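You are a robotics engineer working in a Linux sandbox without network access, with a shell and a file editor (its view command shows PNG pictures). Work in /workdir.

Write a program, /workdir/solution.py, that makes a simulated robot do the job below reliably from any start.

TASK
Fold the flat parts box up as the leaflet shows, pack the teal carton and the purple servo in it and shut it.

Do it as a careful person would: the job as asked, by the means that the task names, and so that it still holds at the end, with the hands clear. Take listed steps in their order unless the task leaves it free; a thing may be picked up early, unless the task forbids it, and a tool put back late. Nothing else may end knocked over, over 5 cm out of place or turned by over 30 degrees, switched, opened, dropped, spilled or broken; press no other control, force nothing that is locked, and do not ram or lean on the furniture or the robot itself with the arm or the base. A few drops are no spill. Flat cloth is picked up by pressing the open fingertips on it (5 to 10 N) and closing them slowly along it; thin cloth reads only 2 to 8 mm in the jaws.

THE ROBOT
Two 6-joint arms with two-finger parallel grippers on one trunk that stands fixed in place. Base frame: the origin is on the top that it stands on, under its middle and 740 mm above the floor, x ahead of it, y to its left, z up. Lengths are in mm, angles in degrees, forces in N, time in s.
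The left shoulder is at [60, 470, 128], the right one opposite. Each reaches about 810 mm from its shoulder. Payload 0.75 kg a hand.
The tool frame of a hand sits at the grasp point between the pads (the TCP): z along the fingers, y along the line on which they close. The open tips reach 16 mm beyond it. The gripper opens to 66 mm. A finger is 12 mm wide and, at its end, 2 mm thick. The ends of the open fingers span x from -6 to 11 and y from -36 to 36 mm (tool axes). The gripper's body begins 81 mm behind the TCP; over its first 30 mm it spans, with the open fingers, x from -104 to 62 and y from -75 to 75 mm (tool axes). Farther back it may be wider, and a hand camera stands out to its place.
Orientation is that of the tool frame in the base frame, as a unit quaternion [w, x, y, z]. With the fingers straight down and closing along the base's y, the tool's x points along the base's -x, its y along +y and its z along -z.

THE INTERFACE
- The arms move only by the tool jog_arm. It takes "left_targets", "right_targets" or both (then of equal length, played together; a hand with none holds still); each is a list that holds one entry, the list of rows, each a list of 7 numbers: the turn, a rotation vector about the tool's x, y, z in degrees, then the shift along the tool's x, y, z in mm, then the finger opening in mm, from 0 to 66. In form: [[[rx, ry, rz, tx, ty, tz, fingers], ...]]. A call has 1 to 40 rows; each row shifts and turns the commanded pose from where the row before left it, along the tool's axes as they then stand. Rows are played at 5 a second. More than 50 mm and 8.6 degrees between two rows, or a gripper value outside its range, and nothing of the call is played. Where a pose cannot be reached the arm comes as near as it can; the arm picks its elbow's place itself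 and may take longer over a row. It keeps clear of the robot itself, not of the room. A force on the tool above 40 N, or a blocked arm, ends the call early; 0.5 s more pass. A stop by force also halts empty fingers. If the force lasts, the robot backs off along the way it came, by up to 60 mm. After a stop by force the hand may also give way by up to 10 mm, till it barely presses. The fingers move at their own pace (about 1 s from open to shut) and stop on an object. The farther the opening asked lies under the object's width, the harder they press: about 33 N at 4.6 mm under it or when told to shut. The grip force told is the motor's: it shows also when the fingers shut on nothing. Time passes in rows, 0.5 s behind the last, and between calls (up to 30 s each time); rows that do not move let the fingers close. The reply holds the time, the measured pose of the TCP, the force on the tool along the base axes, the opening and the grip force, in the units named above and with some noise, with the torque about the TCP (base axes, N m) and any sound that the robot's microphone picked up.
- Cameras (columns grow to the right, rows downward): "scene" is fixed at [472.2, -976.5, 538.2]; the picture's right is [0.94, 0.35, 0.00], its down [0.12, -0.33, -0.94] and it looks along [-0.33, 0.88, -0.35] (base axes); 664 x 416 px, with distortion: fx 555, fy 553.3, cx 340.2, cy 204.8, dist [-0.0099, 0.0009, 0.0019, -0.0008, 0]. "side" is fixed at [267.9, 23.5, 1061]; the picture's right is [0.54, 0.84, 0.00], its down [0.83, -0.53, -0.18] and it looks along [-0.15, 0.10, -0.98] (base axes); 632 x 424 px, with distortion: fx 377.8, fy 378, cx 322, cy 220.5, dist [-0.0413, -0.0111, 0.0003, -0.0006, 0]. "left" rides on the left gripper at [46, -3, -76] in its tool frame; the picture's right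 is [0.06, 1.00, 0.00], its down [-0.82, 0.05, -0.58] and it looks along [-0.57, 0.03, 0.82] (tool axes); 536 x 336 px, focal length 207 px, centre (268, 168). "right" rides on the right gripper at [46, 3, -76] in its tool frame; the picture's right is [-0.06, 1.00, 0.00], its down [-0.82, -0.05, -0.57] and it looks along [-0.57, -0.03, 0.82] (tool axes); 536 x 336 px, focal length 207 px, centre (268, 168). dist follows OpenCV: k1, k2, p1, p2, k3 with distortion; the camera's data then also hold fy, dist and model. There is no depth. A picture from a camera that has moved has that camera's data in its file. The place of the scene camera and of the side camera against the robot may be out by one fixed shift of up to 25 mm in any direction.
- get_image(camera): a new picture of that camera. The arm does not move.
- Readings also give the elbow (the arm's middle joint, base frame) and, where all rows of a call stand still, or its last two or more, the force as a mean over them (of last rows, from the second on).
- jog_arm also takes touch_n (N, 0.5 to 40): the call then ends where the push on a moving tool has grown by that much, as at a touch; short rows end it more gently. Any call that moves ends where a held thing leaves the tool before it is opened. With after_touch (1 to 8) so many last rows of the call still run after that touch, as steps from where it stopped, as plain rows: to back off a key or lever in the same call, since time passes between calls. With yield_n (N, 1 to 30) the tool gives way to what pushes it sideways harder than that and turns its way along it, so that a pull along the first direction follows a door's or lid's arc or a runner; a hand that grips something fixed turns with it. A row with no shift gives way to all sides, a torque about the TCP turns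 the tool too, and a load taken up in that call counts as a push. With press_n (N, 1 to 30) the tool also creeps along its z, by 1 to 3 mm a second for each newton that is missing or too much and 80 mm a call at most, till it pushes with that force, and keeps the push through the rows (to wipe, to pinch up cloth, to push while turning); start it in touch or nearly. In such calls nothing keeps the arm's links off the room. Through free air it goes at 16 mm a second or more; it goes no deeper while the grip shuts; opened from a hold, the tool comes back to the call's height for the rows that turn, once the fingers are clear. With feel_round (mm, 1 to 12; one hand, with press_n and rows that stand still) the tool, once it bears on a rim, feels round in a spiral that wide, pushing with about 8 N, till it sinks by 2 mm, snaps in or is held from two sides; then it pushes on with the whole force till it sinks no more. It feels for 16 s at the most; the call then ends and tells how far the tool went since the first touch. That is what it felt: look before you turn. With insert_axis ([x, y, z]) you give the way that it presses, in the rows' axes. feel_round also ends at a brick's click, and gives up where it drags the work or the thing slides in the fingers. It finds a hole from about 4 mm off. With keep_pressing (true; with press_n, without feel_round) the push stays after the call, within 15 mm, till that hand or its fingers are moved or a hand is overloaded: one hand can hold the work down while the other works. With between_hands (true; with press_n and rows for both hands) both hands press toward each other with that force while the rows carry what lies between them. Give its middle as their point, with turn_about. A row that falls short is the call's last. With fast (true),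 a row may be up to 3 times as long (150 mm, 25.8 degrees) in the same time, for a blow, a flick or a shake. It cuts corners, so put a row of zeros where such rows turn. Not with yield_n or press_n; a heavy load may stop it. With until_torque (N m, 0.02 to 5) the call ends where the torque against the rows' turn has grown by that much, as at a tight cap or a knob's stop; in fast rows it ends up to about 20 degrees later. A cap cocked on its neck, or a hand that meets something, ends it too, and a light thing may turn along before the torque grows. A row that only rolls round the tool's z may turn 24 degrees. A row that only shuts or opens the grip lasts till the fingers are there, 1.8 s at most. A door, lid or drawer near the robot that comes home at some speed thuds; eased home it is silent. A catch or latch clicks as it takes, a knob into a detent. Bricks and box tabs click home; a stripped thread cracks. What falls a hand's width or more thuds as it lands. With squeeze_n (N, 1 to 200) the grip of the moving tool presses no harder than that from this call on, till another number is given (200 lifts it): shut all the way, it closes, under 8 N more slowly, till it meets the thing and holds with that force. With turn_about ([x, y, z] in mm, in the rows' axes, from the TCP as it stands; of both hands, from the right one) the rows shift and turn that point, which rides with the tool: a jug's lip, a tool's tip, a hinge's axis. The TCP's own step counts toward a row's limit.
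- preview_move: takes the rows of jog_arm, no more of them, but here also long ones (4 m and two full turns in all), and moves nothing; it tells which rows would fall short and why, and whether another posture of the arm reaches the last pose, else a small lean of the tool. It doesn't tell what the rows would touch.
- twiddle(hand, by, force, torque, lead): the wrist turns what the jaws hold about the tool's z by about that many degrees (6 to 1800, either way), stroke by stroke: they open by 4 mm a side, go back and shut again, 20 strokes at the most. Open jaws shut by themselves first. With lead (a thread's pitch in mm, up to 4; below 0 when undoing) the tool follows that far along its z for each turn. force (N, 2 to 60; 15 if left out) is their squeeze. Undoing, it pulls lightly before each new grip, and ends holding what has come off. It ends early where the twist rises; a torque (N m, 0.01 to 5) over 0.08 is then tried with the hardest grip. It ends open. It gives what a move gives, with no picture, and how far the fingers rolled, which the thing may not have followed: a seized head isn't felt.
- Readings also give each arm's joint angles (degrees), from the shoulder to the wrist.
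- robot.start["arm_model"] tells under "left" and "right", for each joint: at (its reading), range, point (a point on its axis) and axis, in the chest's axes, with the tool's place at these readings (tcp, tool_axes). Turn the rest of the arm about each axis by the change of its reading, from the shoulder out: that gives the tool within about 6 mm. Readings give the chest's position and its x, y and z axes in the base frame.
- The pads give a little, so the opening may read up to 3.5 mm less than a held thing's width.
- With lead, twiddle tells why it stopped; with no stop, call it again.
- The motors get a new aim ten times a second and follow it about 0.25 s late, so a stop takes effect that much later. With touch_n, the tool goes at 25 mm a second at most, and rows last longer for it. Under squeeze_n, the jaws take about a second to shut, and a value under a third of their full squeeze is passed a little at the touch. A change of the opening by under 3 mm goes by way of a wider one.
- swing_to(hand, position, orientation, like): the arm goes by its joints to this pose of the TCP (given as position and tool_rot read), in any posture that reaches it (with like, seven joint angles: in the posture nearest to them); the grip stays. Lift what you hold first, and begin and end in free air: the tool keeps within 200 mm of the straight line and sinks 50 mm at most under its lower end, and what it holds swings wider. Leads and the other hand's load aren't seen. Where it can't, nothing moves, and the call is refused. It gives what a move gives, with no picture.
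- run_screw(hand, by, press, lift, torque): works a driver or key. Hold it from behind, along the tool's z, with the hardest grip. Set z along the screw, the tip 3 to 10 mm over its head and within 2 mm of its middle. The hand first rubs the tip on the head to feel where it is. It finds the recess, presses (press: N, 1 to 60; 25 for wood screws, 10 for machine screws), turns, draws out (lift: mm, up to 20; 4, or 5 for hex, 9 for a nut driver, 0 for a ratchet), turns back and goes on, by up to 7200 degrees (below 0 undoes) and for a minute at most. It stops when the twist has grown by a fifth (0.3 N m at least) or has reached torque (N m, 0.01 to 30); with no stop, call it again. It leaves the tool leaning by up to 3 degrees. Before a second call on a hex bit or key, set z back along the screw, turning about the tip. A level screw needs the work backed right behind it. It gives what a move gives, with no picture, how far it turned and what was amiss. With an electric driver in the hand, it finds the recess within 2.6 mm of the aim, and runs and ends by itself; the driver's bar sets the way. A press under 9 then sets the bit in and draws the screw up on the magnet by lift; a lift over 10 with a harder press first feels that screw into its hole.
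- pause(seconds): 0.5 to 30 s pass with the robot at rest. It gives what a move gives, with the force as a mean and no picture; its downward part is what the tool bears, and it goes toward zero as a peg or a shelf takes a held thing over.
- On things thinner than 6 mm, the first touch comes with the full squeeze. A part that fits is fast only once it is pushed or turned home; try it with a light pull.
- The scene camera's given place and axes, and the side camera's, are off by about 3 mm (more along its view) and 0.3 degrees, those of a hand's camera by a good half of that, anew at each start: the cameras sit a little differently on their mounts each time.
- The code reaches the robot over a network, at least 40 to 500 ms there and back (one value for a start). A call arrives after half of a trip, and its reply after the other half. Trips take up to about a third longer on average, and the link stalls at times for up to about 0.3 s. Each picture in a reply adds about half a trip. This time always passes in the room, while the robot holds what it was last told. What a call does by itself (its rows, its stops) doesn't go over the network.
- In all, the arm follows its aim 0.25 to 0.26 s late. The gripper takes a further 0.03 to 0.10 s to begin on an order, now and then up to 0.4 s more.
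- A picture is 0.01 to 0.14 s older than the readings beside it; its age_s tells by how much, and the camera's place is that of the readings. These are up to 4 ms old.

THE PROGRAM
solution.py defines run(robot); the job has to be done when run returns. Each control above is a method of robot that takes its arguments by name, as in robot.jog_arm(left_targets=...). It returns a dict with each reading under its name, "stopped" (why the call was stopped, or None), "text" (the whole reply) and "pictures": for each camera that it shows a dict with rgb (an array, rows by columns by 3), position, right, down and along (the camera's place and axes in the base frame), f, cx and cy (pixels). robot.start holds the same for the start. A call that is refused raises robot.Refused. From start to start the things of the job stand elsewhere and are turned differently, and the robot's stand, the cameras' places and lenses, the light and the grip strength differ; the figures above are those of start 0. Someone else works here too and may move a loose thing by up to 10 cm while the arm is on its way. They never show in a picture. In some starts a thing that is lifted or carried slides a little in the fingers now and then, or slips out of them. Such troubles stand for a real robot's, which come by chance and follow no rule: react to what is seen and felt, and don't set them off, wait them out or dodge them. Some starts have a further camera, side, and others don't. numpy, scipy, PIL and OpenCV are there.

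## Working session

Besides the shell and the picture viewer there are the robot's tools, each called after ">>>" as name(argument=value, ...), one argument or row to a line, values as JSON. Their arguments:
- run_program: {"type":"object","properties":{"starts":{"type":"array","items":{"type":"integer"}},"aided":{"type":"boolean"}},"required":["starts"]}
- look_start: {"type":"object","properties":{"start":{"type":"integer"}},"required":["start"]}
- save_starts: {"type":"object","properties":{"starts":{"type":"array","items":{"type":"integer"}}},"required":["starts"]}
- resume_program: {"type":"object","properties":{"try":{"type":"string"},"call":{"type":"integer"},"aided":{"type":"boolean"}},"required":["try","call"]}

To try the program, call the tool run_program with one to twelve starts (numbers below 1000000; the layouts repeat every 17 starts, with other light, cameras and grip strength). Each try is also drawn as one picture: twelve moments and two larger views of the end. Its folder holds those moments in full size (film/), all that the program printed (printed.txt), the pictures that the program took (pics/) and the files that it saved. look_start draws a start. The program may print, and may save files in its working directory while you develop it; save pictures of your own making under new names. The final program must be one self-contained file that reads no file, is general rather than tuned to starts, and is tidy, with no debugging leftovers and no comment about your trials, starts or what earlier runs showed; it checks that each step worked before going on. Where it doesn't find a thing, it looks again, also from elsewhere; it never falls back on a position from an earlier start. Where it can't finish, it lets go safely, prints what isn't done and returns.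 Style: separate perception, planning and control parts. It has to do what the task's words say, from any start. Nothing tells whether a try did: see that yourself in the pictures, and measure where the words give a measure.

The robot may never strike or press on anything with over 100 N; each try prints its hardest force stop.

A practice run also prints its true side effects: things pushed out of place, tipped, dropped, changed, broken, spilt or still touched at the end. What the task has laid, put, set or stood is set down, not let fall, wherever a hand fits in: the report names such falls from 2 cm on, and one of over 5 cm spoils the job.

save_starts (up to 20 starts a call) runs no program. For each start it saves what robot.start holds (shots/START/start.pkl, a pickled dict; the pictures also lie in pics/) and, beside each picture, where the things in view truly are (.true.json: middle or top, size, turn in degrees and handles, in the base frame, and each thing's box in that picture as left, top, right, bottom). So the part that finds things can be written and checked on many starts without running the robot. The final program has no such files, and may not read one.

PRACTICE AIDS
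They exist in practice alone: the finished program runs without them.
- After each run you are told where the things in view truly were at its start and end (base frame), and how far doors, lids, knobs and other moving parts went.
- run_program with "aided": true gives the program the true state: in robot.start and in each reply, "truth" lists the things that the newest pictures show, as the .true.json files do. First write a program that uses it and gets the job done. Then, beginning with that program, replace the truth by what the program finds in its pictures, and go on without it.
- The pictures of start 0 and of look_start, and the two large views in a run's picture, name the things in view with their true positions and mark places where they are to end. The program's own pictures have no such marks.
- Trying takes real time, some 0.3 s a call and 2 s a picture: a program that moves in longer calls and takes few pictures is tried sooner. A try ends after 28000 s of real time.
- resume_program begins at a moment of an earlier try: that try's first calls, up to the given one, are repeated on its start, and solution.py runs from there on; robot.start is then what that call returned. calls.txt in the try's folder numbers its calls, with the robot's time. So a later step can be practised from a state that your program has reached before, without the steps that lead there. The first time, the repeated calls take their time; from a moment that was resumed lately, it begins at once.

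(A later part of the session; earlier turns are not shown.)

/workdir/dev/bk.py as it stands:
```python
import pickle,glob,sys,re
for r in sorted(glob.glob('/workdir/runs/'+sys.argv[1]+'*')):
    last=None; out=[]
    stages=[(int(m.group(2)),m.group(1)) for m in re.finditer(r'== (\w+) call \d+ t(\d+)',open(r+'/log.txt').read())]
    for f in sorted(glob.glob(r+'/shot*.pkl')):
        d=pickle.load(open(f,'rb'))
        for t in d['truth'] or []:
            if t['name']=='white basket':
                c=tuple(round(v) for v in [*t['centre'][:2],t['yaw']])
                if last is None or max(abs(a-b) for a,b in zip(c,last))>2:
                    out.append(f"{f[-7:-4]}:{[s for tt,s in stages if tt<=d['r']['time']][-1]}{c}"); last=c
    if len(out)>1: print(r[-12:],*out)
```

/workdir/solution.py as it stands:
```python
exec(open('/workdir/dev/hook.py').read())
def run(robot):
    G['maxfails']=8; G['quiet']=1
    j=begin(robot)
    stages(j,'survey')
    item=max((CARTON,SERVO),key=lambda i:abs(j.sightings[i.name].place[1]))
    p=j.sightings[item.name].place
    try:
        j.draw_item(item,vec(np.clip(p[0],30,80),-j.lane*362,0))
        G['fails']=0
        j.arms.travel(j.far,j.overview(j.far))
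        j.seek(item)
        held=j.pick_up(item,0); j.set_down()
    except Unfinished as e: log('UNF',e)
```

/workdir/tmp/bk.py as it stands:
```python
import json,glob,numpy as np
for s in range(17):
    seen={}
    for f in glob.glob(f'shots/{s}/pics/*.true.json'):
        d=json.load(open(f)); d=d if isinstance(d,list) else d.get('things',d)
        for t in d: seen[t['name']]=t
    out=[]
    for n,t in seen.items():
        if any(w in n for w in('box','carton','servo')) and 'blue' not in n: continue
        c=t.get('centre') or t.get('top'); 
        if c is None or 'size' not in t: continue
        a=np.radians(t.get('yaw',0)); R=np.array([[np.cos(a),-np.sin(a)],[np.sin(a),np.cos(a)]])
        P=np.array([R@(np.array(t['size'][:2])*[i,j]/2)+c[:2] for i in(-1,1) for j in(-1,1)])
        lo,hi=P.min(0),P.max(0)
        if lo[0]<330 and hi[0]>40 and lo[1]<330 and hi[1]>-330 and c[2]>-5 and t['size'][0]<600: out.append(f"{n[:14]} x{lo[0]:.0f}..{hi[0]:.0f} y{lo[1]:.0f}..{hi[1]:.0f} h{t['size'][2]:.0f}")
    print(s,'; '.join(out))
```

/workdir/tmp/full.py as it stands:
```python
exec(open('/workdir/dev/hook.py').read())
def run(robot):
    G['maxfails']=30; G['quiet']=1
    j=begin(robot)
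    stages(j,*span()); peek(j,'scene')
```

>>> run_program(
  starts=[113,120],
  aided=true,
)

```text
start 113: the program ran to its end; ended at 96 s after 66 calls; force stops 1, the hardest at 44 N; side effects: none; picture: runs/090_start113/film.png
truly, at the start (base frame, mm): flat parts box middle [43.0, -183.0, 2.0], turned 154.0 degrees; teal carton middle [48.0, 259.0, 8.0], turned -149.0 degrees; flat parts box inside top [42.0, -184.0, 3.0], turned 154.0 degrees; purple servo middle [77.0, 79.0, 10.0], turned 63.0 degrees; box leaflet middle [411.0, -232.0, 133.0], turned -102.0 degrees; flat parts box left back ear middle [104.0, -332.0, 2.0], turned to 0.0 degrees (shut 90.0, open 0.0); red t-shirt middle [287.0, 197.0, 40.0]; white basket middle [275.0, 215.0, 30.0], turned -90.0 degrees; flat parts box left side middle [151.0, -236.0, 2.0], turned to -0.0 degrees (shut 90.0, open 0.0); folded blue t-shirt middle [270.0, -728.0, 31.0], turned -89.0 degrees; flat parts box left lid wing middle [44.0, -428.0, 2.0], turned to 0.0 degrees (shut 90.0, open 0.0); folded blue t-shirt middle [278.0, -723.0, 10.0], turned -91.0 degrees; teal t-shirt middle [508.0, -737.0, 40.0]; flat parts box left front ear middle [199.0, -139.0, 2.0], turned to -0.0 degrees (shut 90.0, open 0.0)
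truly, at the end (base frame, mm): flat parts box middle [43.0, -183.0, 2.0], turned 154.0 degrees; teal carton middle [60.0, 228.0, 8.0], turned -149.0 degrees; flat parts box inside top [42.0, -184.0, 3.0], turned 154.0 degrees; purple servo middle [77.0, 79.0, 10.0], turned 63.0 degrees; flat parts box left side middle [151.0, -236.0, 2.0], turned to -0.0 degrees (shut 90.0, open 0.0); flat parts box left back ear middle [104.0, -332.0, 2.0], turned to 0.0 degrees (shut 90.0, open 0.0); white basket middle [275.0, 215.0, 30.0], turned -90.0 degrees; red t-shirt middle [287.0, 197.0, 40.0]; flat parts box left front ear middle [199.0, -139.0, 2.0], turned to -0.0 degrees (shut 90.0, open 0.0); flat parts box back wall middle [-6.0, -282.0, 2.0], turned to -0.0 degrees (shut 90.0, open 0.0); flat parts box front wall middle [92.0, -83.0, 2.0], turned to -0.0 degrees (shut 90.0, open 0.0); flat parts box wall top middle [106.0, -54.0, 2.0], turned to -0.0 degrees (shut 90.0, open 0.0); flat parts box left lid wing middle [44.0, -428.0, 2.0], turned to 0.0 degrees (shut 90.0, open 0.0); flat parts box inner wall middle [120.0, -26.0, 2.0], turned to -0.0 degrees (shut 90.0, open 0.0); box leaflet middle [411.0, -232.0, 133.0], turned -102.0 degrees; flat parts box right front ear middle [-17.0, -33.0, 2.0], turned to -0.0 degrees (shut 90.0, open 0.0)
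truly, parts that move: flat parts box left back ear turns from 90 (shut) to 0 (open) degrees: 0 at the start, 0 to 0 on the way, 0 at the end; flat parts box left side turns from 90 (shut) to 0 (open) degrees: -0 at the start, -0 to -0 on the way, -0 at the end; flat parts box left lid wing turns from 90 (shut) to 0 (open) degrees: 0 at the start, 0 to 0 on the way, 0 at the end; flat parts box left front ear turns from 90 (shut) to 0 (open) degrees: -0 at the start, -0 to -0 on the way, -0 at the end; flat parts box back wall turns from 90 (shut) to 0 (open) degrees: -0 at the start, -0 to -0 on the way, -0 at the end; flat parts box front wall turns from 90 (shut) to 0 (open) degrees: -0 at the start, -0 to -0 on the way, -0 at the end; flat parts box wall top turns from 90 (shut) to 0 (open) degrees: -0 at the start, -0 to -0 on the way, -0 at the end; flat parts box lid turns from 90 (shut) to 0 (open) degrees: -0 at the start, -0 to -0 on the way, -0 at the end

start 120: the program ran to its end; ended at 177 s after 142 calls; force stops 0; side effects: none; picture: runs/090_start120/film.png
truly, at the start (base frame, mm): flat parts box middle [151.0, -194.0, 2.0], turned 153.0 degrees; teal carton middle [103.0, 222.0, 8.0], turned -6.0 degrees; flat parts box inside top [150.0, -195.0, 3.0], turned 153.0 degrees; purple servo middle [7.0, 257.0, 10.0], turned 93.0 degrees; box leaflet middle [451.0, -183.0, 133.0], turned -107.0 degrees; flat parts box inner wall middle [231.0, -38.0, 2.0], turned to -0.0 degrees (shut 90.0, open 0.0); flat parts box left front ear middle [307.0, -153.0, 2.0], turned to -0.0 degrees (shut 90.0, open 0.0); flat parts box left side middle [258.0, -249.0, 2.0], turned to 0.0 degrees (shut 90.0, open 0.0); flat parts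 box wall top middle [216.0, -66.0, 2.0], turned to -0.0 degrees (shut 90.0, open 0.0); red t-shirt middle [337.0, 297.0, 40.0]; flat parts box front wall middle [201.0, -95.0, 2.0], turned to -0.0 degrees (shut 90.0, open 0.0); white basket middle [325.0, 315.0, 30.0], turned -90.0 degrees; flat parts box left back ear middle [209.0, -344.0, 2.0], turned to 0.0 degrees (shut 90.0, open 0.0); flat parts box right front ear middle [93.0, -43.0, 2.0], turned to -0.0 degrees (shut 90.0, open 0.0); flat parts box back wall middle [100.0, -292.0, 2.0], turned to -0.0 degrees (shut 90.0, open 0.0); flat parts box right side middle [43.0, -138.0, 2.0], turned to -0.0 degrees (shut 90.0, open 0.0)
truly, at the end (base frame, mm): flat parts box middle [151.0, -194.0, 2.0], turned 153.0 degrees; teal carton middle [120.0, 175.0, 8.0], turned -3.0 degrees; flat parts box inside top [150.0, -195.0, 3.0], turned 153.0 degrees; purple servo middle [68.0, 255.0, 10.0], turned 94.0 degrees; flat parts box back wall middle [100.0, -292.0, 2.0], turned to -0.0 degrees (shut 90.0, open 0.0); flat parts box left back ear middle [209.0, -344.0, 2.0], turned to 0.0 degrees (shut 90.0, open 0.0); flat parts box left side middle [258.0, -249.0, 2.0], turned to 0.0 degrees (shut 90.0, open 0.0); flat parts box right back ear middle [-6.0, -234.0, 2.0], turned to 0.0 degrees (shut 90.0, open 0.0); flat parts box right side middle [43.0, -138.0, 2.0], turned to -0.0 degrees (shut 90.0, open 0.0); flat parts box lid middle [52.0, -386.0, 2.0], turned to 0.0 degrees (shut 90.0, open 0.0); flat parts box front wall middle [201.0, -95.0, 2.0], turned to -0.0 degrees (shut 90.0, open 0.0); red t-shirt middle [337.0, 297.0, 40.0]; white basket middle [325.0, 315.0, 30.0], turned -90.0 degrees; flat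 parts box left lid wing middle [148.0, -439.0, 2.0], turned to 0.0 degrees (shut 90.0, open 0.0); flat parts box left front ear middle [307.0, -153.0, 2.0], turned to -0.0 degrees (shut 90.0, open 0.0); flat parts box wall top middle [216.0, -66.0, 2.0], turned to -0.0 degrees (shut 90.0, open 0.0)
truly, parts that move: flat parts box inner wall turns from 90 (shut) to 0 (open) degrees: -0 at the start, -0 to -0 on the way, -0 at the end; flat parts box left front ear turns from 90 (shut) to 0 (open) degrees: -0 at the start, -0 to -0 on the way, -0 at the end; flat parts box left side turns from 90 (shut) to 0 (open) degrees: 0 at the start, 0 to 0 on the way, 0 at the end; flat parts box wall top turns from 90 (shut) to 0 (open) degrees: -0 at the start, -0 to -0 on the way, -0 at the end; flat parts box front wall turns from 90 (shut) to 0 (open) degrees: -0 at the start, -0 to -0 on the way, -0 at the end; flat parts box left back ear turns from 90 (shut) to 0 (open) degrees: 0 at the start, 0 to 0 on the way, 0 at the end; flat parts box right front ear turns from 90 (shut) to 0 (open) degrees: -0 at the start, -0 to -0 on the way, -0 at the end; flat parts box back wall turns from 90 (shut) to 0 (open) degrees: -0 at the start, -0 to -0 on the way, -0 at the end
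```

```bash
cd /workdir && W=150 dev/C 090 | sed 's/left hand out of reach, approached as far as the arm can//; s/lag([-0-9 ]*)//' | grep -v "None\|survey\|press_to" | head -50
```

```text
# 090_start113
 spot teal carton ('(78 274 32)', 0.72) ['(48 259 8 -149 0)']
 spot purple servo ('(93 92 256)', 0.47) ['(77 79 10 63 0)']
 spot teal carton ('(73 267 28)', 0.71) ['(48 259 8 -149 0)']
 spot teal carton ('(69 265 28)', 0.73) ['(48 259 8 -149 0)']
 slid (9 97) rest (-1 3) lead (0 0 0) (-1 -11 9)
#15 lift868 F (224 -484 20)  F(-4 8 -4) g10 q(84 -12 149 -2 68 -2) : row 1 (row 1: t
#16 run11 F (224 -487 23)  F(-3 2 -5) g66 q(84 -12 149 -3 69 -2) : row 1 (row 1: the
 spot teal carton ('(85 370 32)', 0.71) ['(56 355 8 -149 0)']
 spot teal carton ('(84 367 30)', 0.77) ['(56 355 8 -149 0)']
 spot teal carton ('(80 364 28)', 0.76) ['(56 355 8 -149 0)']
 !34 stopped in row 16 (left hand): the force on the tool passed 
 slid (-0 -125) rest (1 -10) lead (1 -13 -7) (-2 21 12)
 spot teal carton ('(82 338 32)', 0.3) ['(54 324 8 -149 0)']
 spot teal carton ('(81 333 28)', 0.73) ['(54 324 8 -149 0)']
 spot teal carton ('(77 332 28)', 0.72) ['(54 324 8 -149 0)']
 slid (3 -97) rest (-1 -0) lead (-1 -5 -5) (-0 13 11)
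 spot teal carton ('(79 232 30)', 0.68) ['(60 226 8 -149 0)']
 spot teal carton ('(73 231 28)', 0.66) ['(60 226 8 -149 0)']
 touch 4
 set down (73 230 4) (0 -4 5)
# 090_start120
 spot teal carton ('(106 216 -8)', 0.61) ['(103 222 8 -6 0)']
 spot purple servo ('(18 253 90)', 0.43) ['(7 257 10 93 0)']
 spot purple servo ('(12 249 90)', 0.52) ['(7 257 10 93 0)']
 spot purple servo ('(12 249 92)', 0.54) ['(7 257 10 93 0)']
 slid (18 113) rest (0 9) lead (0 0 0) (-0 -8 10)
#18 lift868 F (349 -423 23)  F(-2 5 -12) g10 q(104 -11 147 -0 69 2) : row 1 (row 1: 
#19 run11 F (350 -425 24)  F(-0 3 -3) g66 q(104 -11 147 -0 69 2) : row 1 (row 1: the
 spot purple servo ('(36 359 88)', 0.49) ['(26 362 10 93 0)']
 spot purple servo ('(31 356 90)', 0.58) ['(26 362 10 93 0)']
 spot purple servo ('(28 356 90)', 0.59) ['(26 362 10 93 0)']
 slid (49 -115) rest (-2 2) lead (1 -4 -5) (-1 12 10)
 spot purple servo ('(35 359 90)', 0.5) ['(26 362 10 93 0)']
 spot purple servo ('(29 355 92)', 0.58) ['(26 362 10 93 0)']
 spot purple servo ('(28 356 90)', 0.6) ['(26 362 10 93 0)']
 slid (49 -115) rest (-2 -3) lead (4 -11 -7) (-4 22 16)
 spot purple servo ('(36 358 90)', 0.51) ['(26 362 10 93 0)']
 spot purple servo ('(31 356 92)', 0.58) ['(26 362 10 93 0)']
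 spot purple servo ('(28 356 90)', 0.59) ['(26 362 10 93 0)']
 slid (49 -115) rest (-3 8) lead (-3 7 -2) (4 -14 9)
 spot purple servo ('(35 359 90)', 0.49) ['(26 362 10 93 0)']
 spot purple servo ('(29 356 90)', 0.59) ['(26 362 10 93 0)']
 spot purple servo ('(28 356 90)', 0.6) ['(26 362 10 93 0)']
 slid (49 -115) rest (-3 4) lead (-12 6 -3) (8 -11 12)
 spot purple servo ('(34 358 92)', 0.52) ['(26 362 10 93 0)']
 spot purple servo ('(28 356 90)', 0.59) ['(26 362 10 93 0)']
 spot purple servo ('(28 356 92)', 0.6) ['(26 362 10 93 0)']
 slid (49 -115) rest (-0 -1) lead (2 -5 -5) (-2 9 11)
 spot purple servo ('(74 247 90)', 0.53) ['(70 253 10 93 0)']
```

```bash
cd /workdir && cp tmp/full.py solution.py && cp -r src tmp/src_091
```

```text
(no output)
```

>>> run_program(
  starts=[127,129,131,132,133,134,135,136],
  aided=true,
)

```text
start 127: the program ran to its end; ended at 910 s after 542 calls; force stops 4, the hardest at 46 N; side effects: none; picture: runs/091_start127/film.png
truly, at the start (base frame, mm): flat parts box middle [158.0, -139.0, 2.0], turned 165.0 degrees; teal carton middle [0.0, 168.0, 8.0], turned 103.0 degrees; flat parts box inside top [158.0, -140.0, 3.0], turned 165.0 degrees; purple servo middle [161.0, 150.0, 10.0], turned -47.0 degrees; box leaflet middle [460.0, -190.0, 133.0], turned -84.0 degrees; flat parts box left front ear middle [302.0, -65.0, 2.0], turned to -0.0 degrees (shut 90.0, open 0.0); red t-shirt middle [337.0, 247.0, 40.0]; flat parts box left side middle [275.0, -169.0, 2.0], turned to 0.0 degrees (shut 90.0, open 0.0); white basket middle [325.0, 265.0, 30.0], turned -90.0 degrees; flat parts box front wall middle [186.0, -32.0, 2.0], turned to -0.0 degrees (shut 90.0, open 0.0); flat parts box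 wall top middle [194.0, 0.0, 2.0], turned to -0.0 degrees (shut 90.0, open 0.0); flat parts box inner wall middle [202.0, 31.0, 2.0], turned to -0.0 degrees (shut 90.0, open 0.0); flat parts box left back ear middle [248.0, -273.0, 2.0], turned to 0.0 degrees (shut 90.0, open 0.0); flat parts box back wall middle [130.0, -246.0, 2.0], turned to -0.0 degrees (shut 90.0, open 0.0); flat parts box right front ear middle [69.0, -4.0, 2.0], turned to -0.0 degrees (shut 90.0, open 0.0); flat parts box right side middle [42.0, -108.0, 2.0], turned to -0.0 degrees (shut 90.0, open 0.0)
truly, at the end (base frame, mm): flat parts box middle [173.0, 8.0, 2.0], turned -179.0 degrees; teal carton middle [138.0, 27.0, 11.0], turned 179.0 degrees; purple servo middle [218.0, 27.0, 13.0], turned 1.0 degrees; flat parts box wall top middle [172.0, 87.0, 60.0], turned to 81.1 degrees (shut 90.0, open 0.0); flat parts box front wall middle [172.0, 90.0, 31.0], turned to 89.6 degrees (shut 90.0, open 0.0); flat parts box lid flap middle [172.0, 78.0, 35.0], turned to 87.5 degrees (shut 90.0, open 0.0); flat parts box inner wall middle [172.0, 83.0, 32.0], turned to 98.1 degrees (shut 90.0, open 0.0); flat parts box left front ear middle [233.0, 87.0, 30.0], turned to 89.6 degrees (shut 90.0, open 0.0); flat parts box lid middle [173.0, 1.0, 59.0], turned to 92.3 degrees (shut 90.0, open 0.0); flat parts box back wall middle [173.0, -75.0, 31.0], turned to 87.8 degrees (shut 90.0, open 0.0); flat parts box left back ear middle [235.0, -70.0, 30.0], turned to 89.5 degrees (shut 90.0, open 0.0); flat parts box right lid wing middle [88.0, 4.0, 37.0], turned to 95.0 degrees (shut 90.0, open 0.0); flat parts box left lid wing middle [259.0, 5.0, 37.0], turned to 92.4 degrees (shut 90.0, open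 0.0); flat parts box right back ear middle [112.0, -71.0, 30.0], turned to 89.5 degrees (shut 90.0, open 0.0); flat parts box right side middle [81.0, 7.0, 31.0], turned to 90.4 degrees (shut 90.0, open 0.0); flat parts box left side middle [263.0, 9.0, 31.0], turned to 91.2 degrees (shut 90.0, open 0.0)
truly, parts that move: flat parts box left front ear turns from 90 (shut) to 0 (open) degrees: -0 at the start, -77 to 154.9 on the way, 89.6 at the end; flat parts box left side turns from 90 (shut) to 0 (open) degrees: 0 at the start, 0 to 160.6 on the way, 91.2 at the end; flat parts box front wall turns from 90 (shut) to 0 (open) degrees: -0 at the start, -0 to 90.5 on the way, 89.6 at the end; flat parts box wall top turns from 90 (shut) to 0 (open) degrees: -0 at the start, -0 to 97.3 on the way, 81.1 at the end; flat parts box inner wall turns from 90 (shut) to 0 (open) degrees: -0 at the start, -0 to 108.5 on the way, 98.1 at the end; flat parts box left back ear turns from 90 (shut) to 0 (open) degrees: 0 at the start, -77 to 160.8 on the way, 89.5 at the end; flat parts box back wall turns from 90 (shut) to 0 (open) degrees: -0 at the start, -3.2 to 90.4 on the way, 87.8 at the end; flat parts box right front ear turns from 90 (shut) to 0 (open) degrees: -0 at the start, -58.2 to 142.3 on the way, 89.6 at the end

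start 129: the program ran to its end; ended at 858 s after 585 calls; force stops 3, the hardest at 47 N; side effects: post box lid is still touched; picture: runs/091_start129/film.png
truly, at the start (base frame, mm): flat parts box middle [100.0, -156.0, 2.0], turned -177.0 degrees; teal carton middle [80.0, 209.0, 8.0], turned -31.0 degrees; flat parts box inside top [100.0, -157.0, 3.0], turned -177.0 degrees; purple servo middle [123.0, 84.0, 10.0], turned -149.0 degrees; box leaflet middle [481.0, -187.0, 133.0], turned -102.0 degrees; red t-shirt middle [337.0, 247.0, 40.0]; white basket middle [325.0, 265.0, 30.0], turned -90.0 degrees; flat parts box left side middle [220.0, -150.0, 2.0], turned to 0.0 degrees (shut 90.0, open 0.0); flat parts box left back ear middle [225.0, -258.0, 2.0], turned to 0.0 degrees (shut 90.0, open 0.0); flat parts box left front ear middle [216.0, -43.0, 2.0], turned to -0.0 degrees (shut 90.0, open 0.0); flat parts box left lid wing middle [219.0, -370.0, 2.0], turned to 0.0 degrees (shut 90.0, open 0.0); flat parts box inner wall middle [92.0, 19.0, 2.0], turned to -0.0 degrees (shut 90.0, open 0.0); flat parts box wall top middle [94.0, -13.0, 2.0], turned to -0.0 degrees (shut 90.0, open 0.0); flat parts box back wall middle [105.0, -266.0, 2.0], turned to -0.0 degrees (shut 90.0, open 0.0); flat parts box front wall middle [95.0, -45.0, 2.0], turned to -0.0 degrees (shut 90.0, open 0.0); flat parts box lid middle [109.0, -372.0, 2.0], turned to 0.0 degrees (shut 90.0, open 0.0)
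truly, at the end (base frame, mm): flat parts box middle [182.0, 0.0, 2.0], turned 179.0 degrees; teal carton middle [150.0, 18.0, 11.0], turned 1.0 degrees; flat parts box inside top [182.0, -1.0, 3.0], turned 179.0 degrees; purple servo middle [226.0, 9.0, 13.0], turned -175.0 degrees; flat parts box back wall middle [180.0, -84.0, 31.0], turned to 84.6 degrees (shut 90.0, open 0.0); flat parts box lid middle [181.0, -40.0, 120.0], turned to 43.1 degrees (shut 90.0, open 0.0); flat parts box right back ear middle [117.0, -73.0, 31.0], turned to 96.0 degrees (shut 90.0, open 0.0); flat parts box lid flap middle [182.0, 31.0, 176.0], turned to 62.7 degrees (shut 90.0, open 0.0); flat parts box left back ear middle [242.0, -79.0, 30.0], turned to 91.2 degrees (shut 90.0, open 0.0); flat parts box right lid wing middle [96.0, -18.0, 109.0], turned to 93.8 degrees (shut 90.0, open 0.0); flat parts box wall top middle [183.0, 79.0, 60.0], turned to 81.4 degrees (shut 90.0, open 0.0); flat parts box right side middle [90.0, 2.0, 31.0], turned to 89.4 degrees (shut 90.0, open 0.0); flat parts box left lid wing middle [272.0, -22.0, 109.0], turned to 80.3 degrees (shut 90.0, open 0.0); flat parts box front wall middle [183.0, 82.0, 31.0], turned to 89.6 degrees (shut 90.0, open 0.0); flat parts box inner wall middle [183.0, 75.0, 32.0], turned to 97.8 degrees (shut 90.0, open 0.0); flat parts box right front ear middle [121.0, 80.0, 31.0], turned to 89.6 degrees (shut 90.0, open 0.0)
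truly, parts that move: flat parts box left side turns from 90 (shut) to 0 (open) degrees: 0 at the start, 0 to 160.7 on the way, 90.6 at the end; flat parts box left back ear turns from 90 (shut) to 0 (open) degrees: 0 at the start, -75.9 to 164.3 on the way, 91.2 at the end; flat parts box left front ear turns from 90 (shut) to 0 (open) degrees: -0 at the start, -75.9 to 153.2 on the way, 89.6 at the end; flat parts box left lid wing turns from 90 (shut) to 0 (open) degrees: 0 at the start, 0 to 154.7 on the way, 80.3 at the end; flat parts box inner wall turns from 90 (shut) to 0 (open) degrees: -0 at the start, -0 to 108.4 on the way, 97.8 at the end; flat parts box wall top turns from 90 (shut) to 0 (open) degrees: -0 at the start, -0 to 97.1 on the way, 81.4 at the end; flat parts box back wall turns from 90 (shut) to 0 (open) degrees: -0 at the start, -3.6 to 91.3 on the way, 84.6 at the end; flat parts box front wall turns from 90 (shut) to 0 (open) degrees: -0 at the start, -0 to 90.5 on the way, 89.6 at the end

start 131: the program ran to its end; ended at 910 s after 628 calls; force stops 3, the hardest at 44 N; side effects: none; picture: runs/091_start131/film.png
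truly, at the start (base frame, mm): flat parts box middle [150.0, -128.0, 2.0], turned 172.0 degrees; teal carton middle [18.0, 239.0, 8.0], turned 15.0 degrees; flat parts box inside top [150.0, -130.0, 3.0], turned 172.0 degrees; purple servo middle [119.0, 213.0, 10.0], turned -28.0 degrees; red t-shirt middle [337.0, 247.0, 40.0]; white basket middle [325.0, 265.0, 30.0], turned -90.0 degrees; box leaflet middle [475.0, -232.0, 133.0], turned -89.0 degrees; flat parts box left side middle [270.0, -146.0, 2.0], turned to 0.0 degrees (shut 90.0, open 0.0); flat parts box left front ear middle [285.0, -40.0, 2.0], turned to -0.0 degrees (shut 90.0, open 0.0); flat parts box left back ear middle [254.0, -253.0, 2.0], turned to 0.0 degrees (shut 90.0, open 0.0); flat parts box front wall middle [167.0, -19.0, 2.0], turned to -0.0 degrees (shut 90.0, open 0.0); flat parts box wall top middle [171.0, 13.0, 2.0], turned to -0.0 degrees (shut 90.0, open 0.0); flat parts box inner wall middle [176.0, 45.0, 2.0], turned to -0.0 degrees (shut 90.0, open 0.0); flat parts box back wall middle [134.0, -238.0, 2.0], turned to -0.0 degrees (shut 90.0, open 0.0); flat parts box left lid wing middle [226.0, -362.0, 2.0], turned to 0.0 degrees (shut 90.0, open 0.0); flat parts box right side middle [31.0, -111.0, 2.0], turned to -0.0 degrees (shut 90.0, open 0.0)
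truly, at the end (base frame, mm): flat parts box middle [158.0, -2.0, 2.0], turned -176.0 degrees; teal carton middle [130.0, 6.0, 11.0], turned -178.0 degrees; flat parts box inside top [158.0, -4.0, 3.0], turned -176.0 degrees; purple servo middle [203.0, 12.0, 13.0], turned 2.0 degrees; flat parts box wall top middle [153.0, 76.0, 60.0], turned to 81.1 degrees (shut 90.0, open 0.0); flat parts box front wall middle [153.0, 80.0, 31.0], turned to 89.6 degrees (shut 90.0, open 0.0); flat parts box inner wall middle [153.0, 73.0, 32.0], turned to 98.1 degrees (shut 90.0, open 0.0); flat parts box lid flap middle [154.0, 68.0, 30.0], turned to 85.9 degrees (shut 90.0, open 0.0); flat parts box left front ear middle [215.0, 80.0, 30.0], turned to 89.6 degrees (shut 90.0, open 0.0); flat parts box right front ear middle [91.0, 72.0, 31.0], turned to 89.6 degrees (shut 90.0, open 0.0); flat parts box lid middle [158.0, -9.0, 57.0], turned to 93.9 degrees (shut 90.0, open 0.0); flat parts box back wall middle [163.0, -85.0, 31.0], turned to 87.9 degrees (shut 90.0, open 0.0); flat parts box left back ear middle [225.0, -76.0, 30.0], turned to 89.5 degrees (shut 90.0, open 0.0); flat parts box right back ear middle [101.0, -84.0, 31.0], turned to 89.8 degrees (shut 90.0, open 0.0); flat parts box left lid wing middle [244.0, -1.0, 35.0], turned to 93.2 degrees (shut 90.0, open 0.0); flat parts box left side middle [249.0, 4.0, 31.0], turned to 90.6 degrees (shut 90.0, open 0.0)
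truly, parts that move: flat parts box left side turns from 90 (shut) to 0 (open) degrees: 0 at the start, 0 to 160.3 on the way, 90.6 at the end; flat parts box left front ear turns from 90 (shut) to 0 (open) degrees: -0 at the start, -75.9 to 158.5 on the way, 89.6 at the end; flat parts box left back ear turns from 90 (shut) to 0 (open) degrees: 0 at the start, -75.8 to 155.5 on the way, 89.5 at the end; flat parts box front wall turns from 90 (shut) to 0 (open) degrees: -0 at the start, -0 to 90.8 on the way, 89.6 at the end; flat parts box wall top turns from 90 (shut) to 0 (open) degrees: -0 at the start, -0 to 98.3 on the way, 81.1 at the end; flat parts box inner wall turns from 90 (shut) to 0 (open) degrees: -0 at the start, -0 to 105.5 on the way, 98.1 at the end; flat parts box back wall turns from 90 (shut) to 0 (open) degrees: -0 at the start, -3 to 90.4 on the way, 87.9 at the end; flat parts box left lid wing turns from 90 (shut) to 0 (open) degrees: 0 at the start, -0.5 to 163.4 on the way, 93.2 at the end

start 132: the program ran to its end; ended at 691 s after 415 calls; force stops 3, the hardest at 41 N; side effects: post box is still touched; picture: runs/091_start132/film.png
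truly, at the start (base frame, mm): flat parts box middle [115.0, -226.0, 2.0], turned 172.0 degrees; teal carton middle [33.0, 198.0, 8.0], turned 1.0 degrees; flat parts box inside top [114.0, -228.0, 3.0], turned 172.0 degrees; purple servo middle [134.0, 230.0, 10.0], turned -148.0 degrees; flat parts box left back ear middle [219.0, -350.0, 2.0], turned to 0.0 degrees (shut 90.0, open 0.0); box leaflet middle [423.0, -190.0, 133.0], turned -92.0 degrees; flat parts box left lid wing middle [193.0, -459.0, 2.0], turned to 0.0 degrees (shut 90.0, open 0.0); flat parts box left side middle [234.0, -243.0, 2.0], turned to 0.0 degrees (shut 90.0, open 0.0); red t-shirt middle [337.0, 247.0, 40.0]; white basket middle [325.0, 265.0, 30.0], turned -90.0 degrees; flat parts box back wall middle [100.0, -336.0, 2.0], turned to -0.0 degrees (shut 90.0, open 0.0); flat parts box lid middle [85.0, -441.0, 2.0], turned to 0.0 degrees (shut 90.0, open 0.0); flat parts box left front ear middle [249.0, -136.0, 2.0], turned to -0.0 degrees (shut 90.0, open 0.0); flat parts box lid flap middle [71.0, -541.0, 2.0], turned to 0.0 degrees (shut 90.0, open 0.0); folded blue t-shirt middle [320.0, -678.0, 31.0], turned -89.0 degrees; folded blue t-shirt middle [328.0, -673.0, 10.0], turned -91.0 degrees
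truly, at the end (base frame, mm): flat parts box middle [175.0, -27.0, 2.0], turned 178.0 degrees; teal carton middle [33.0, 198.0, 8.0], turned 1.0 degrees; flat parts box inside top [175.0, -28.0, 3.0], turned 178.0 degrees; purple servo middle [134.0, 230.0, 10.0], turned -148.0 degrees; flat parts box inner wall middle [177.0, 48.0, 32.0], turned to 97.7 degrees (shut 90.0, open 0.0); flat parts box front wall middle [177.0, 55.0, 31.0], turned to 89.6 degrees (shut 90.0, open 0.0); flat parts box wall top middle [177.0, 52.0, 60.0], turned to 81.5 degrees (shut 90.0, open 0.0); flat parts box left front ear middle [239.0, 50.0, 30.0], turned to 89.6 degrees (shut 90.0, open 0.0); flat parts box right front ear middle [115.0, 53.0, 31.0], turned to 89.6 degrees (shut 90.0, open 0.0); flat parts box left side middle [266.0, -29.0, 31.0], turned to 91.2 degrees (shut 90.0, open 0.0); flat parts box right side middle [83.0, -24.0, 31.0], turned to 89.9 degrees (shut 90.0, open 0.0); flat parts box left back ear middle [234.0, -107.0, 30.0], turned to 89.8 degrees (shut 90.0, open 0.0); flat parts box right back ear middle [111.0, -103.0, 31.0], turned to 89.6 degrees (shut 90.0, open 0.0); flat parts box back wall middle [172.0, -129.0, 22.0], turned to 44.3 degrees (shut 90.0, open 0.0); flat parts box lid flap middle [171.0, -175.0, 218.0], turned to 0.1 degrees (shut 90.0, open 0.0); flat parts box lid middle [171.0, -161.0, 118.0], turned to 37.5 degrees (shut 90.0, open 0.0)
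truly, parts that move: flat parts box left back ear turns from 90 (shut) to 0 (open) degrees: 0 at the start, -76.7 to 159.7 on the way, 89.8 at the end; flat parts box left lid wing turns from 90 (shut) to 0 (open) degrees: 0 at the start, 0 to 0.5 on the way, 0.5 at the end; flat parts box left side turns from 90 (shut) to 0 (open) degrees: 0 at the start, 0 to 160.6 on the way, 91.2 at the end; flat parts box back wall turns from 90 (shut) to 0 (open) degrees: -0 at the start, -3.6 to 88.9 on the way, 44.3 at the end; flat parts box lid turns from 90 (shut) to 0 (open) degrees: 0 at the start, -1.2 to 76.7 on the way, 37.5 at the end; flat parts box left front ear turns from 90 (shut) to 0 (open) degrees: -0 at the start, -76.7 to 159.9 on the way, 89.6 at the end; flat parts box lid flap turns from 90 (shut) to 0 (open) degrees: 0 at the start, -20.4 to 29.9 on the way, 0.1 at the end; flat parts box front wall turns from 90 (shut) to 0 (open) degrees: -0 at the start, -0 to 90.8 on the way, 89.6 at the end

start 133: the program ran to its end; ended at 1097 s after 628 calls; force stops 2, the hardest at 45 N; side effects: none; picture: runs/091_start133/film.png
truly, at the start (base frame, mm): flat parts box middle [39.0, 161.0, 2.0], turned -5.0 degrees; teal carton middle [147.0, -150.0, 8.0], turned -164.0 degrees; flat parts box inside top [39.0, 163.0, 3.0], turned -5.0 degrees; purple servo middle [22.0, -170.0, 10.0], turned 24.0 degrees; flat parts box right lid wing middle [166.0, 371.0, 2.0], turned to 0.0 degrees (shut 90.0, open 0.0); flat parts box right back ear middle [168.0, 258.0, 2.0], turned to 0.0 degrees (shut 90.0, open 0.0); flat parts box right side middle [159.0, 151.0, 2.0], turned to -0.0 degrees (shut 90.0, open 0.0); flat parts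 box lid middle [57.0, 376.0, 2.0], turned to 0.0 degrees (shut 90.0, open 0.0); flat parts box back wall middle [48.0, 271.0, 2.0], turned to -0.0 degrees (shut 90.0, open 0.0); flat parts box right front ear middle [150.0, 44.0, 2.0], turned to -0.0 degrees (shut 90.0, open 0.0)
truly, at the end (base frame, mm): flat parts box middle [191.0, -13.0, 2.0], turned 11.0 degrees; teal carton middle [160.0, -41.0, 11.0], turned -163.0 degrees; flat parts box inside top [190.0, -11.0, 3.0], turned 11.0 degrees; purple servo middle [232.0, -25.0, 13.0], turned 25.0 degrees; flat parts box wall top middle [205.0, -90.0, 60.0], turned to 84.5 degrees (shut 90.0, open 0.0); flat parts box front wall middle [206.0, -93.0, 31.0], turned to 89.5 degrees (shut 90.0, open 0.0); flat parts box inner wall middle [204.0, -86.0, 32.0], turned to 94.8 degrees (shut 90.0, open 0.0); flat parts box lid flap middle [203.0, -82.0, 33.0], turned to 86.9 degrees (shut 90.0, open 0.0); flat parts box right front ear middle [265.0, -79.0, 30.0], turned to 89.6 degrees (shut 90.0, open 0.0); flat parts box left front ear middle [144.0, -101.0, 31.0], turned to 89.6 degrees (shut 90.0, open 0.0); flat parts box lid middle [189.0, -6.0, 58.0], turned to 92.9 degrees (shut 90.0, open 0.0); flat parts box back wall middle [175.0, 69.0, 31.0], turned to 87.9 degrees (shut 90.0, open 0.0); flat parts box right back ear middle [237.0, 76.0, 30.0], turned to 89.5 degrees (shut 90.0, open 0.0); flat parts box left back ear middle [115.0, 53.0, 31.0], turned to 89.6 degrees (shut 90.0, open 0.0); flat parts box right lid wing middle [273.0, 7.0, 36.0], turned to 96.5 degrees (shut 90.0, open 0.0); flat parts box left lid wing middle [106.0, -24.0, 36.0], turned to 95.3 degrees (shut 90.0, open 0.0)
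truly, parts that move: flat parts box right lid wing turns from 90 (shut) to 0 (open) degrees: 0 at the start, 0 to 163.5 on the way, 96.5 at the end; flat parts box right back ear turns from 90 (shut) to 0 (open) degrees: 0 at the start, -78.9 to 160 on the way, 89.5 at the end; flat parts box right side turns from 90 (shut) to 0 (open) degrees: -0 at the start, -0 to 161.3 on the way, 91.2 at the end; flat parts box lid turns from 90 (shut) to 0 (open) degrees: 0 at the start, -1 to 92.9 on the way, 92.9 at the end; flat parts box back wall turns from 90 (shut) to 0 (open) degrees: -0 at the start, -3.5 to 90.5 on the way, 87.9 at the end; flat parts box right front ear turns from 90 (shut) to 0 (open) degrees: -0 at the start, -78.8 to 156 on the way, 89.6 at the end; flat parts box left back ear turns from 90 (shut) to 0 (open) degrees: 0 at the start, -47.9 to 165.4 on the way, 89.6 at the end; flat parts box front wall turns from 90 (shut) to 0 (open) degrees: -0 at the start, -0 to 91 on the way, 89.5 at the end

start 134: the program ran to its end; ended at 773 s after 508 calls; force stops 4, the hardest at 51 N; side effects: none; picture: runs/091_start134/film.png
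truly, at the start (base frame, mm): flat parts box middle [136.0, -226.0, 2.0], turned 178.0 degrees; teal carton middle [132.0, 76.0, 8.0], turned 170.0 degrees; flat parts box inside top [136.0, -227.0, 3.0], turned 178.0 degrees; purple servo middle [107.0, 202.0, 10.0], turned 166.0 degrees; box leaflet middle [421.0, -307.0, 133.0], turned -88.0 degrees; flat parts box left back ear middle [253.0, -337.0, 2.0], turned to 0.0 degrees (shut 90.0, open 0.0); flat parts box left side middle [257.0, -229.0, 2.0], turned to 0.0 degrees (shut 90.0, open 0.0); red t-shirt middle [337.0, 247.0, 40.0]; flat parts box left front ear middle [260.0, -122.0, 2.0], turned to -0.0 degrees (shut 90.0, open 0.0); flat parts box left lid wing middle [238.0, -449.0, 2.0], turned to 0.0 degrees (shut 90.0, open 0.0); flat parts box back wall middle [132.0, -336.0, 2.0], turned to -0.0 degrees (shut 90.0, open 0.0); white basket middle [325.0, 265.0, 30.0], turned -90.0 degrees; flat parts box inner wall middle [141.0, -51.0, 2.0], turned to -0.0 degrees (shut 90.0, open 0.0); flat parts box lid middle [129.0, -442.0, 2.0], turned to 0.0 degrees (shut 90.0, open 0.0); flat parts box wall top middle [140.0, -83.0, 2.0], turned to -0.0 degrees (shut 90.0, open 0.0); flat parts box front wall middle [139.0, -115.0, 2.0], turned to -0.0 degrees (shut 90.0, open 0.0)
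truly, at the end (base frame, mm): flat parts box middle [147.0, 2.0, 2.0], turned -177.0 degrees; teal carton middle [115.0, 7.0, 11.0], turned -177.0 degrees; flat parts box inside top [147.0, 0.0, 3.0], turned -177.0 degrees; purple servo middle [192.0, 17.0, 13.0], turned -177.0 degrees; flat parts box wall top middle [143.0, 80.0, 60.0], turned to 81.1 degrees (shut 90.0, open 0.0); flat parts box front wall middle [142.0, 83.0, 31.0], turned to 89.6 degrees (shut 90.0, open 0.0); flat parts box inner wall middle [143.0, 76.0, 32.0], turned to 98.1 degrees (shut 90.0, open 0.0); flat parts box lid flap middle [143.0, 72.0, 31.0], turned to 86.4 degrees (shut 90.0, open 0.0); flat parts box left front ear middle [204.0, 83.0, 30.0], turned to 89.6 degrees (shut 90.0, open 0.0); flat parts box lid middle [147.0, -6.0, 58.0], turned to 93.4 degrees (shut 90.0, open 0.0); flat parts box left lid wing middle [233.0, 2.0, 35.0], turned to 92.1 degrees (shut 90.0, open 0.0); flat parts box left side middle [238.0, 6.0, 31.0], turned to 91.2 degrees (shut 90.0, open 0.0); flat parts box right side middle [55.0, -3.0, 31.0], turned to 89.7 degrees (shut 90.0, open 0.0); flat parts box back wall middle [151.0, -81.0, 31.0], turned to 87.9 degrees (shut 90.0, open 0.0); flat parts box right back ear middle [89.0, -80.0, 31.0], turned to 89.5 degrees (shut 90.0, open 0.0); flat parts box left back ear middle [212.0, -73.0, 30.0], turned to 89.5 degrees (shut 90.0, open 0.0)
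truly, parts that move: flat parts box left back ear turns from 90 (shut) to 0 (open) degrees: 0 at the start, -75.8 to 170.1 on the way, 89.5 at the end; flat parts box left side turns from 90 (shut) to 0 (open) degrees: 0 at the start, 0 to 160.3 on the way, 91.2 at the end; flat parts box left front ear turns from 90 (shut) to 0 (open) degrees: -0 at the start, -75.8 to 154.1 on the way, 89.6 at the end; flat parts box left lid wing turns from 90 (shut) to 0 (open) degrees: 0 at the start, -0.3 to 163.7 on the way, 92.1 at the end; flat parts box back wall turns from 90 (shut) to 0 (open) degrees: -0 at the start, -3.2 to 90.6 on the way, 87.9 at the end; flat parts box inner wall turns from 90 (shut) to 0 (open) degrees: -0 at the start, -0 to 109.2 on the way, 98.1 at the end; flat parts box lid turns from 90 (shut) to 0 (open) degrees: 0 at the start, -2.7 to 99.9 on the way, 93.4 at the end; flat parts box wall top turns from 90 (shut) to 0 (open) degrees: -0 at the start, -0 to 94.7 on the way, 81.1 at the end

start 135: the program ran to its end; ended at 986 s after 574 calls; force stops 1, the hardest at 49 N; side effects: tee red is still touched; picture: runs/091_start135/film.png
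truly, at the start (base frame, mm): flat parts box middle [117.0, -163.0, 2.0], turned -179.0 degrees; teal carton middle [145.0, 144.0, 8.0], turned -62.0 degrees; flat parts box inside top [117.0, -165.0, 3.0], turned -179.0 degrees; purple servo middle [2.0, 213.0, 10.0], turned 125.0 degrees; box leaflet middle [458.0, -215.0, 133.0], turned -110.0 degrees; red t-shirt middle [337.0, 247.0, 40.0]; flat parts box left front ear middle [236.0, -54.0, 2.0], turned to -0.0 degrees (shut 90.0, open 0.0); flat parts box left side middle [238.0, -162.0, 2.0], turned to 0.0 degrees (shut 90.0, open 0.0); white basket middle [325.0, 265.0, 30.0], turned -90.0 degrees; flat parts box left back ear middle [239.0, -270.0, 2.0], turned to 0.0 degrees (shut 90.0, open 0.0); flat parts box front wall middle [116.0, -53.0, 2.0], turned to -0.0 degrees (shut 90.0, open 0.0); flat parts box wall top middle [116.0, -20.0, 2.0], turned to -0.0 degrees (shut 90.0, open 0.0); flat parts box inner wall middle [115.0, 12.0, 2.0], turned to -0.0 degrees (shut 90.0, open 0.0); flat parts box back wall middle [118.0, -274.0, 2.0], turned to -0.0 degrees (shut 90.0, open 0.0); flat parts box left lid wing middle [229.0, -382.0, 2.0], turned to 0.0 degrees (shut 90.0, open 0.0); flat parts box right front ear middle [-5.0, -57.0, 2.0], turned to -0.0 degrees (shut 90.0, open 0.0)
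truly, at the end (base frame, mm): flat parts box middle [156.0, 79.0, 2.0], turned 165.0 degrees; teal carton middle [124.0, 94.0, 11.0], turned -15.0 degrees; flat parts box inside top [155.0, 77.0, 3.0], turned 165.0 degrees; purple servo middle [201.0, 61.0, 13.0], turned 166.0 degrees; flat parts box left front ear middle [235.0, 139.0, 30.0], turned to 89.6 degrees (shut 90.0, open 0.0); flat parts box left side middle [244.0, 55.0, 31.0], turned to 91.2 degrees (shut 90.0, open 0.0); red t-shirt middle [346.0, 244.0, 39.0]; flat parts box front wall middle [177.0, 158.0, 31.0], turned to 89.5 degrees (shut 90.0, open 0.0); flat parts box inner wall middle [175.0, 151.0, 31.0], turned to 88.3 degrees (shut 90.0, open 0.0); flat parts box wall top middle [176.0, 155.0, 60.0], turned to 91.0 degrees (shut 90.0, open 0.0); white basket middle [338.0, 276.0, 30.0], turned -100.0 degrees; flat parts box left back ear middle [195.0, -13.0, 30.0], turned to 89.0 degrees (shut 90.0, open 0.0); flat parts box right front ear middle [115.0, 170.0, 31.0], turned to 89.6 degrees (shut 90.0, open 0.0); flat parts box left lid wing middle [186.0, -142.0, 55.0], turned to 93.9 degrees (shut 90.0, open 0.0); flat parts box lid flap middle [78.0, -218.0, 66.0], turned to -9.6 degrees (shut 90.0, open 0.0); flat parts box lid middle [102.0, -125.0, 33.0], turned to 17.1 degrees (shut 90.0, open 0.0)
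truly, parts that move: flat parts box left front ear turns from 90 (shut) to 0 (open) degrees: -0 at the start, -78.8 to 156.4 on the way, 89.6 at the end; flat parts box left side turns from 90 (shut) to 0 (open) degrees: 0 at the start, 0 to 161.7 on the way, 91.2 at the end; flat parts box left back ear turns from 90 (shut) to 0 (open) degrees: 0 at the start, -78.9 to 159.7 on the way, 89 at the end; flat parts box front wall turns from 90 (shut) to 0 (open) degrees: -0 at the start, -0.1 to 90.5 on the way, 89.5 at the end; flat parts box wall top turns from 90 (shut) to 0 (open) degrees: -0 at the start, -0 to 97.9 on the way, 91 at the end; flat parts box inner wall turns from 90 (shut) to 0 (open) degrees: -0 at the start, -0 to 108.1 on the way, 88.3 at the end; flat parts box back wall turns from 90 (shut) to 0 (open) degrees: -0 at the start, -3.3 to 89.1 on the way, 3.7 at the end; flat parts box left lid wing turns from 90 (shut) to 0 (open) degrees: 0 at the start, 0 to 165.4 on the way, 93.9 at the end

start 136: the program ran to its end; ended at 1191 s after 678 calls; force stops 0; side effects: none; picture: runs/091_start136/film.png
truly, at the start (base frame, mm): flat parts box middle [28.0, 209.0, 2.0], turned -16.0 degrees; teal carton middle [113.0, -177.0, 8.0], turned -47.0 degrees; flat parts box inside top [28.0, 210.0, 3.0], turned -16.0 degrees; purple servo middle [115.0, -29.0, 10.0], turned -61.0 degrees; flat parts box right front ear middle [115.0, 72.0, 2.0], turned to -0.0 degrees (shut 90.0, open 0.0); flat parts box right side middle [144.0, 176.0, 2.0], turned to -0.0 degrees (shut 90.0, open 0.0); flat parts box right back ear middle [173.0, 280.0, 2.0], turned to 0.0 degrees (shut 90.0, open 0.0); flat parts box right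 lid wing middle [192.0, 391.0, 2.0], turned to 0.0 degrees (shut 90.0, open 0.0); flat parts box front wall middle [-2.0, 102.0, 2.0], turned to -0.0 degrees (shut 90.0, open 0.0); flat parts box wall top middle [-11.0, 71.0, 2.0], turned to -0.0 degrees (shut 90.0, open 0.0); flat parts box inner wall middle [-20.0, 40.0, 2.0], turned to -0.0 degrees (shut 90.0, open 0.0); flat parts box lid flap middle [113.0, 514.0, 2.0], turned to 0.0 degrees (shut 90.0, open 0.0); flat parts box lid middle [86.0, 417.0, 2.0], turned to 0.0 degrees (shut 90.0, open 0.0); flat parts box back wall middle [57.0, 315.0, 2.0], turned to -0.0 degrees (shut 90.0, open 0.0)
truly, at the end (base frame, mm): flat parts box middle [170.0, 15.0, 2.0], turned 1.0 degrees; teal carton middle [139.0, -1.0, 11.0], turned -179.0 degrees; purple servo middle [213.0, 1.0, 13.0], turned -179.0 degrees; flat parts box wall top middle [170.0, -63.0, 60.0], turned to 81.5 degrees (shut 90.0, open 0.0); flat parts box front wall middle [171.0, -67.0, 31.0], turned to 89.6 degrees (shut 90.0, open 0.0); flat parts box inner wall middle [170.0, -60.0, 32.0], turned to 97.7 degrees (shut 90.0, open 0.0); flat parts box lid flap middle [170.0, -55.0, 33.0], turned to 86.9 degrees (shut 90.0, open 0.0); flat parts box left front ear middle [108.0, -64.0, 31.0], turned to 89.6 degrees (shut 90.0, open 0.0); flat parts box right front ear middle [232.0, -63.0, 30.0], turned to 89.6 degrees (shut 90.0, open 0.0); flat parts box lid middle [170.0, 22.0, 58.0], turned to 93.0 degrees (shut 90.0, open 0.0); flat parts box back wall middle [169.0, 98.0, 31.0], turned to 87.9 degrees (shut 90.0, open 0.0); flat parts box right back ear middle [230.0, 94.0, 30.0], turned to 89.5 degrees (shut 90.0, open 0.0); flat parts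 box left back ear middle [106.0, 93.0, 31.0], turned to 89.7 degrees (shut 90.0, open 0.0); flat parts box right lid wing middle [254.0, 20.0, 36.0], turned to 97.5 degrees (shut 90.0, open 0.0); flat parts box left lid wing middle [84.0, 18.0, 36.0], turned to 94.3 degrees (shut 90.0, open 0.0); flat parts box right side middle [261.0, 16.0, 31.0], turned to 91.0 degrees (shut 90.0, open 0.0)
truly, parts that move: flat parts box right front ear turns from 90 (shut) to 0 (open) degrees: -0 at the start, -75 to 150.2 on the way, 89.6 at the end; flat parts box right side turns from 90 (shut) to 0 (open) degrees: -0 at the start, -0 to 160 on the way, 91 at the end; flat parts box right back ear turns from 90 (shut) to 0 (open) degrees: 0 at the start, -74.9 to 157 on the way, 89.5 at the end; flat parts box right lid wing turns from 90 (shut) to 0 (open) degrees: 0 at the start, -0.6 to 172 on the way, 97.5 at the end; flat parts box front wall turns from 90 (shut) to 0 (open) degrees: -0 at the start, -0.1 to 90.5 on the way, 89.6 at the end; flat parts box wall top turns from 90 (shut) to 0 (open) degrees: -0 at the start, -0 to 97.2 on the way, 81.5 at the end; flat parts box inner wall turns from 90 (shut) to 0 (open) degrees: -0 at the start, -0 to 108 on the way, 97.7 at the end; flat parts box lid flap turns from 90 (shut) to 0 (open) degrees: 0 at the start, -39.7 to 114.9 on the way, 86.9 at the end
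```

```bash
cd /workdir; dev/O 091; python3 dev/bk.py 091
```

```text
091_start127 t0 t7 t16 t236 t277 t378 t426 t444 t497 t546 t596 t714 t777 t830 t856 t886 t907
091_start129 t0 t7 t41 t198 t234 t300 t341 t357 t400 t444 t489 t596 t651 t698
UNFINISHED the lid does not come down
091_start131 t0 t7 t12 t295 t327 t388 t429 t443 t489 t535 t580 t738 t796 t842 t864 t891 t909
091_start132 t0 t7 t13 t336 t375 t449 t496 t516 t582 t630 t680
  SNAG the right hand could not get to its place
  SNAG the right hand could not get to its place
  SNAG the right hand could not get to its place
UNFINISHED a wing of the lid is not folded: the right hand could not get to its place
091_start133 t0 t7 t19 t222 t265 t367 t416 t434 t490 t541 t591 t884 t960 t1014 t1041 t1072 t1094
091_start134 t0 t7 t37 t206 t244 t309 t349 t365 t407 t453 t499 t605 t656 t702 t728 t754 t772
091_start135 t0 t7 t16 t206 t248 t321 t369 t386 t444 t494 t543 t659 t719 t781 t807
  SNAG the flap is not in the fingers
  SNAG the fingers missed the front wall
  SNAG the fingers missed the front wall
  SNAG the fingers missed the front wall
UNFINISHED the tray cannot be put straight: the fingers missed the front wall
091_start136 t0 t7 t43 t311 t353 t426 t474 t491 t550 t601 t650 t934 t1000 t1106 t1134 t1167 t1188
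091_start135 001:clear_work_place(325, 265, -90) 073:tuck_flap(337, 302, -97) 080:tuck_flap(337, 292, -98) 083:tuck_flap(338, 284, -99)
```

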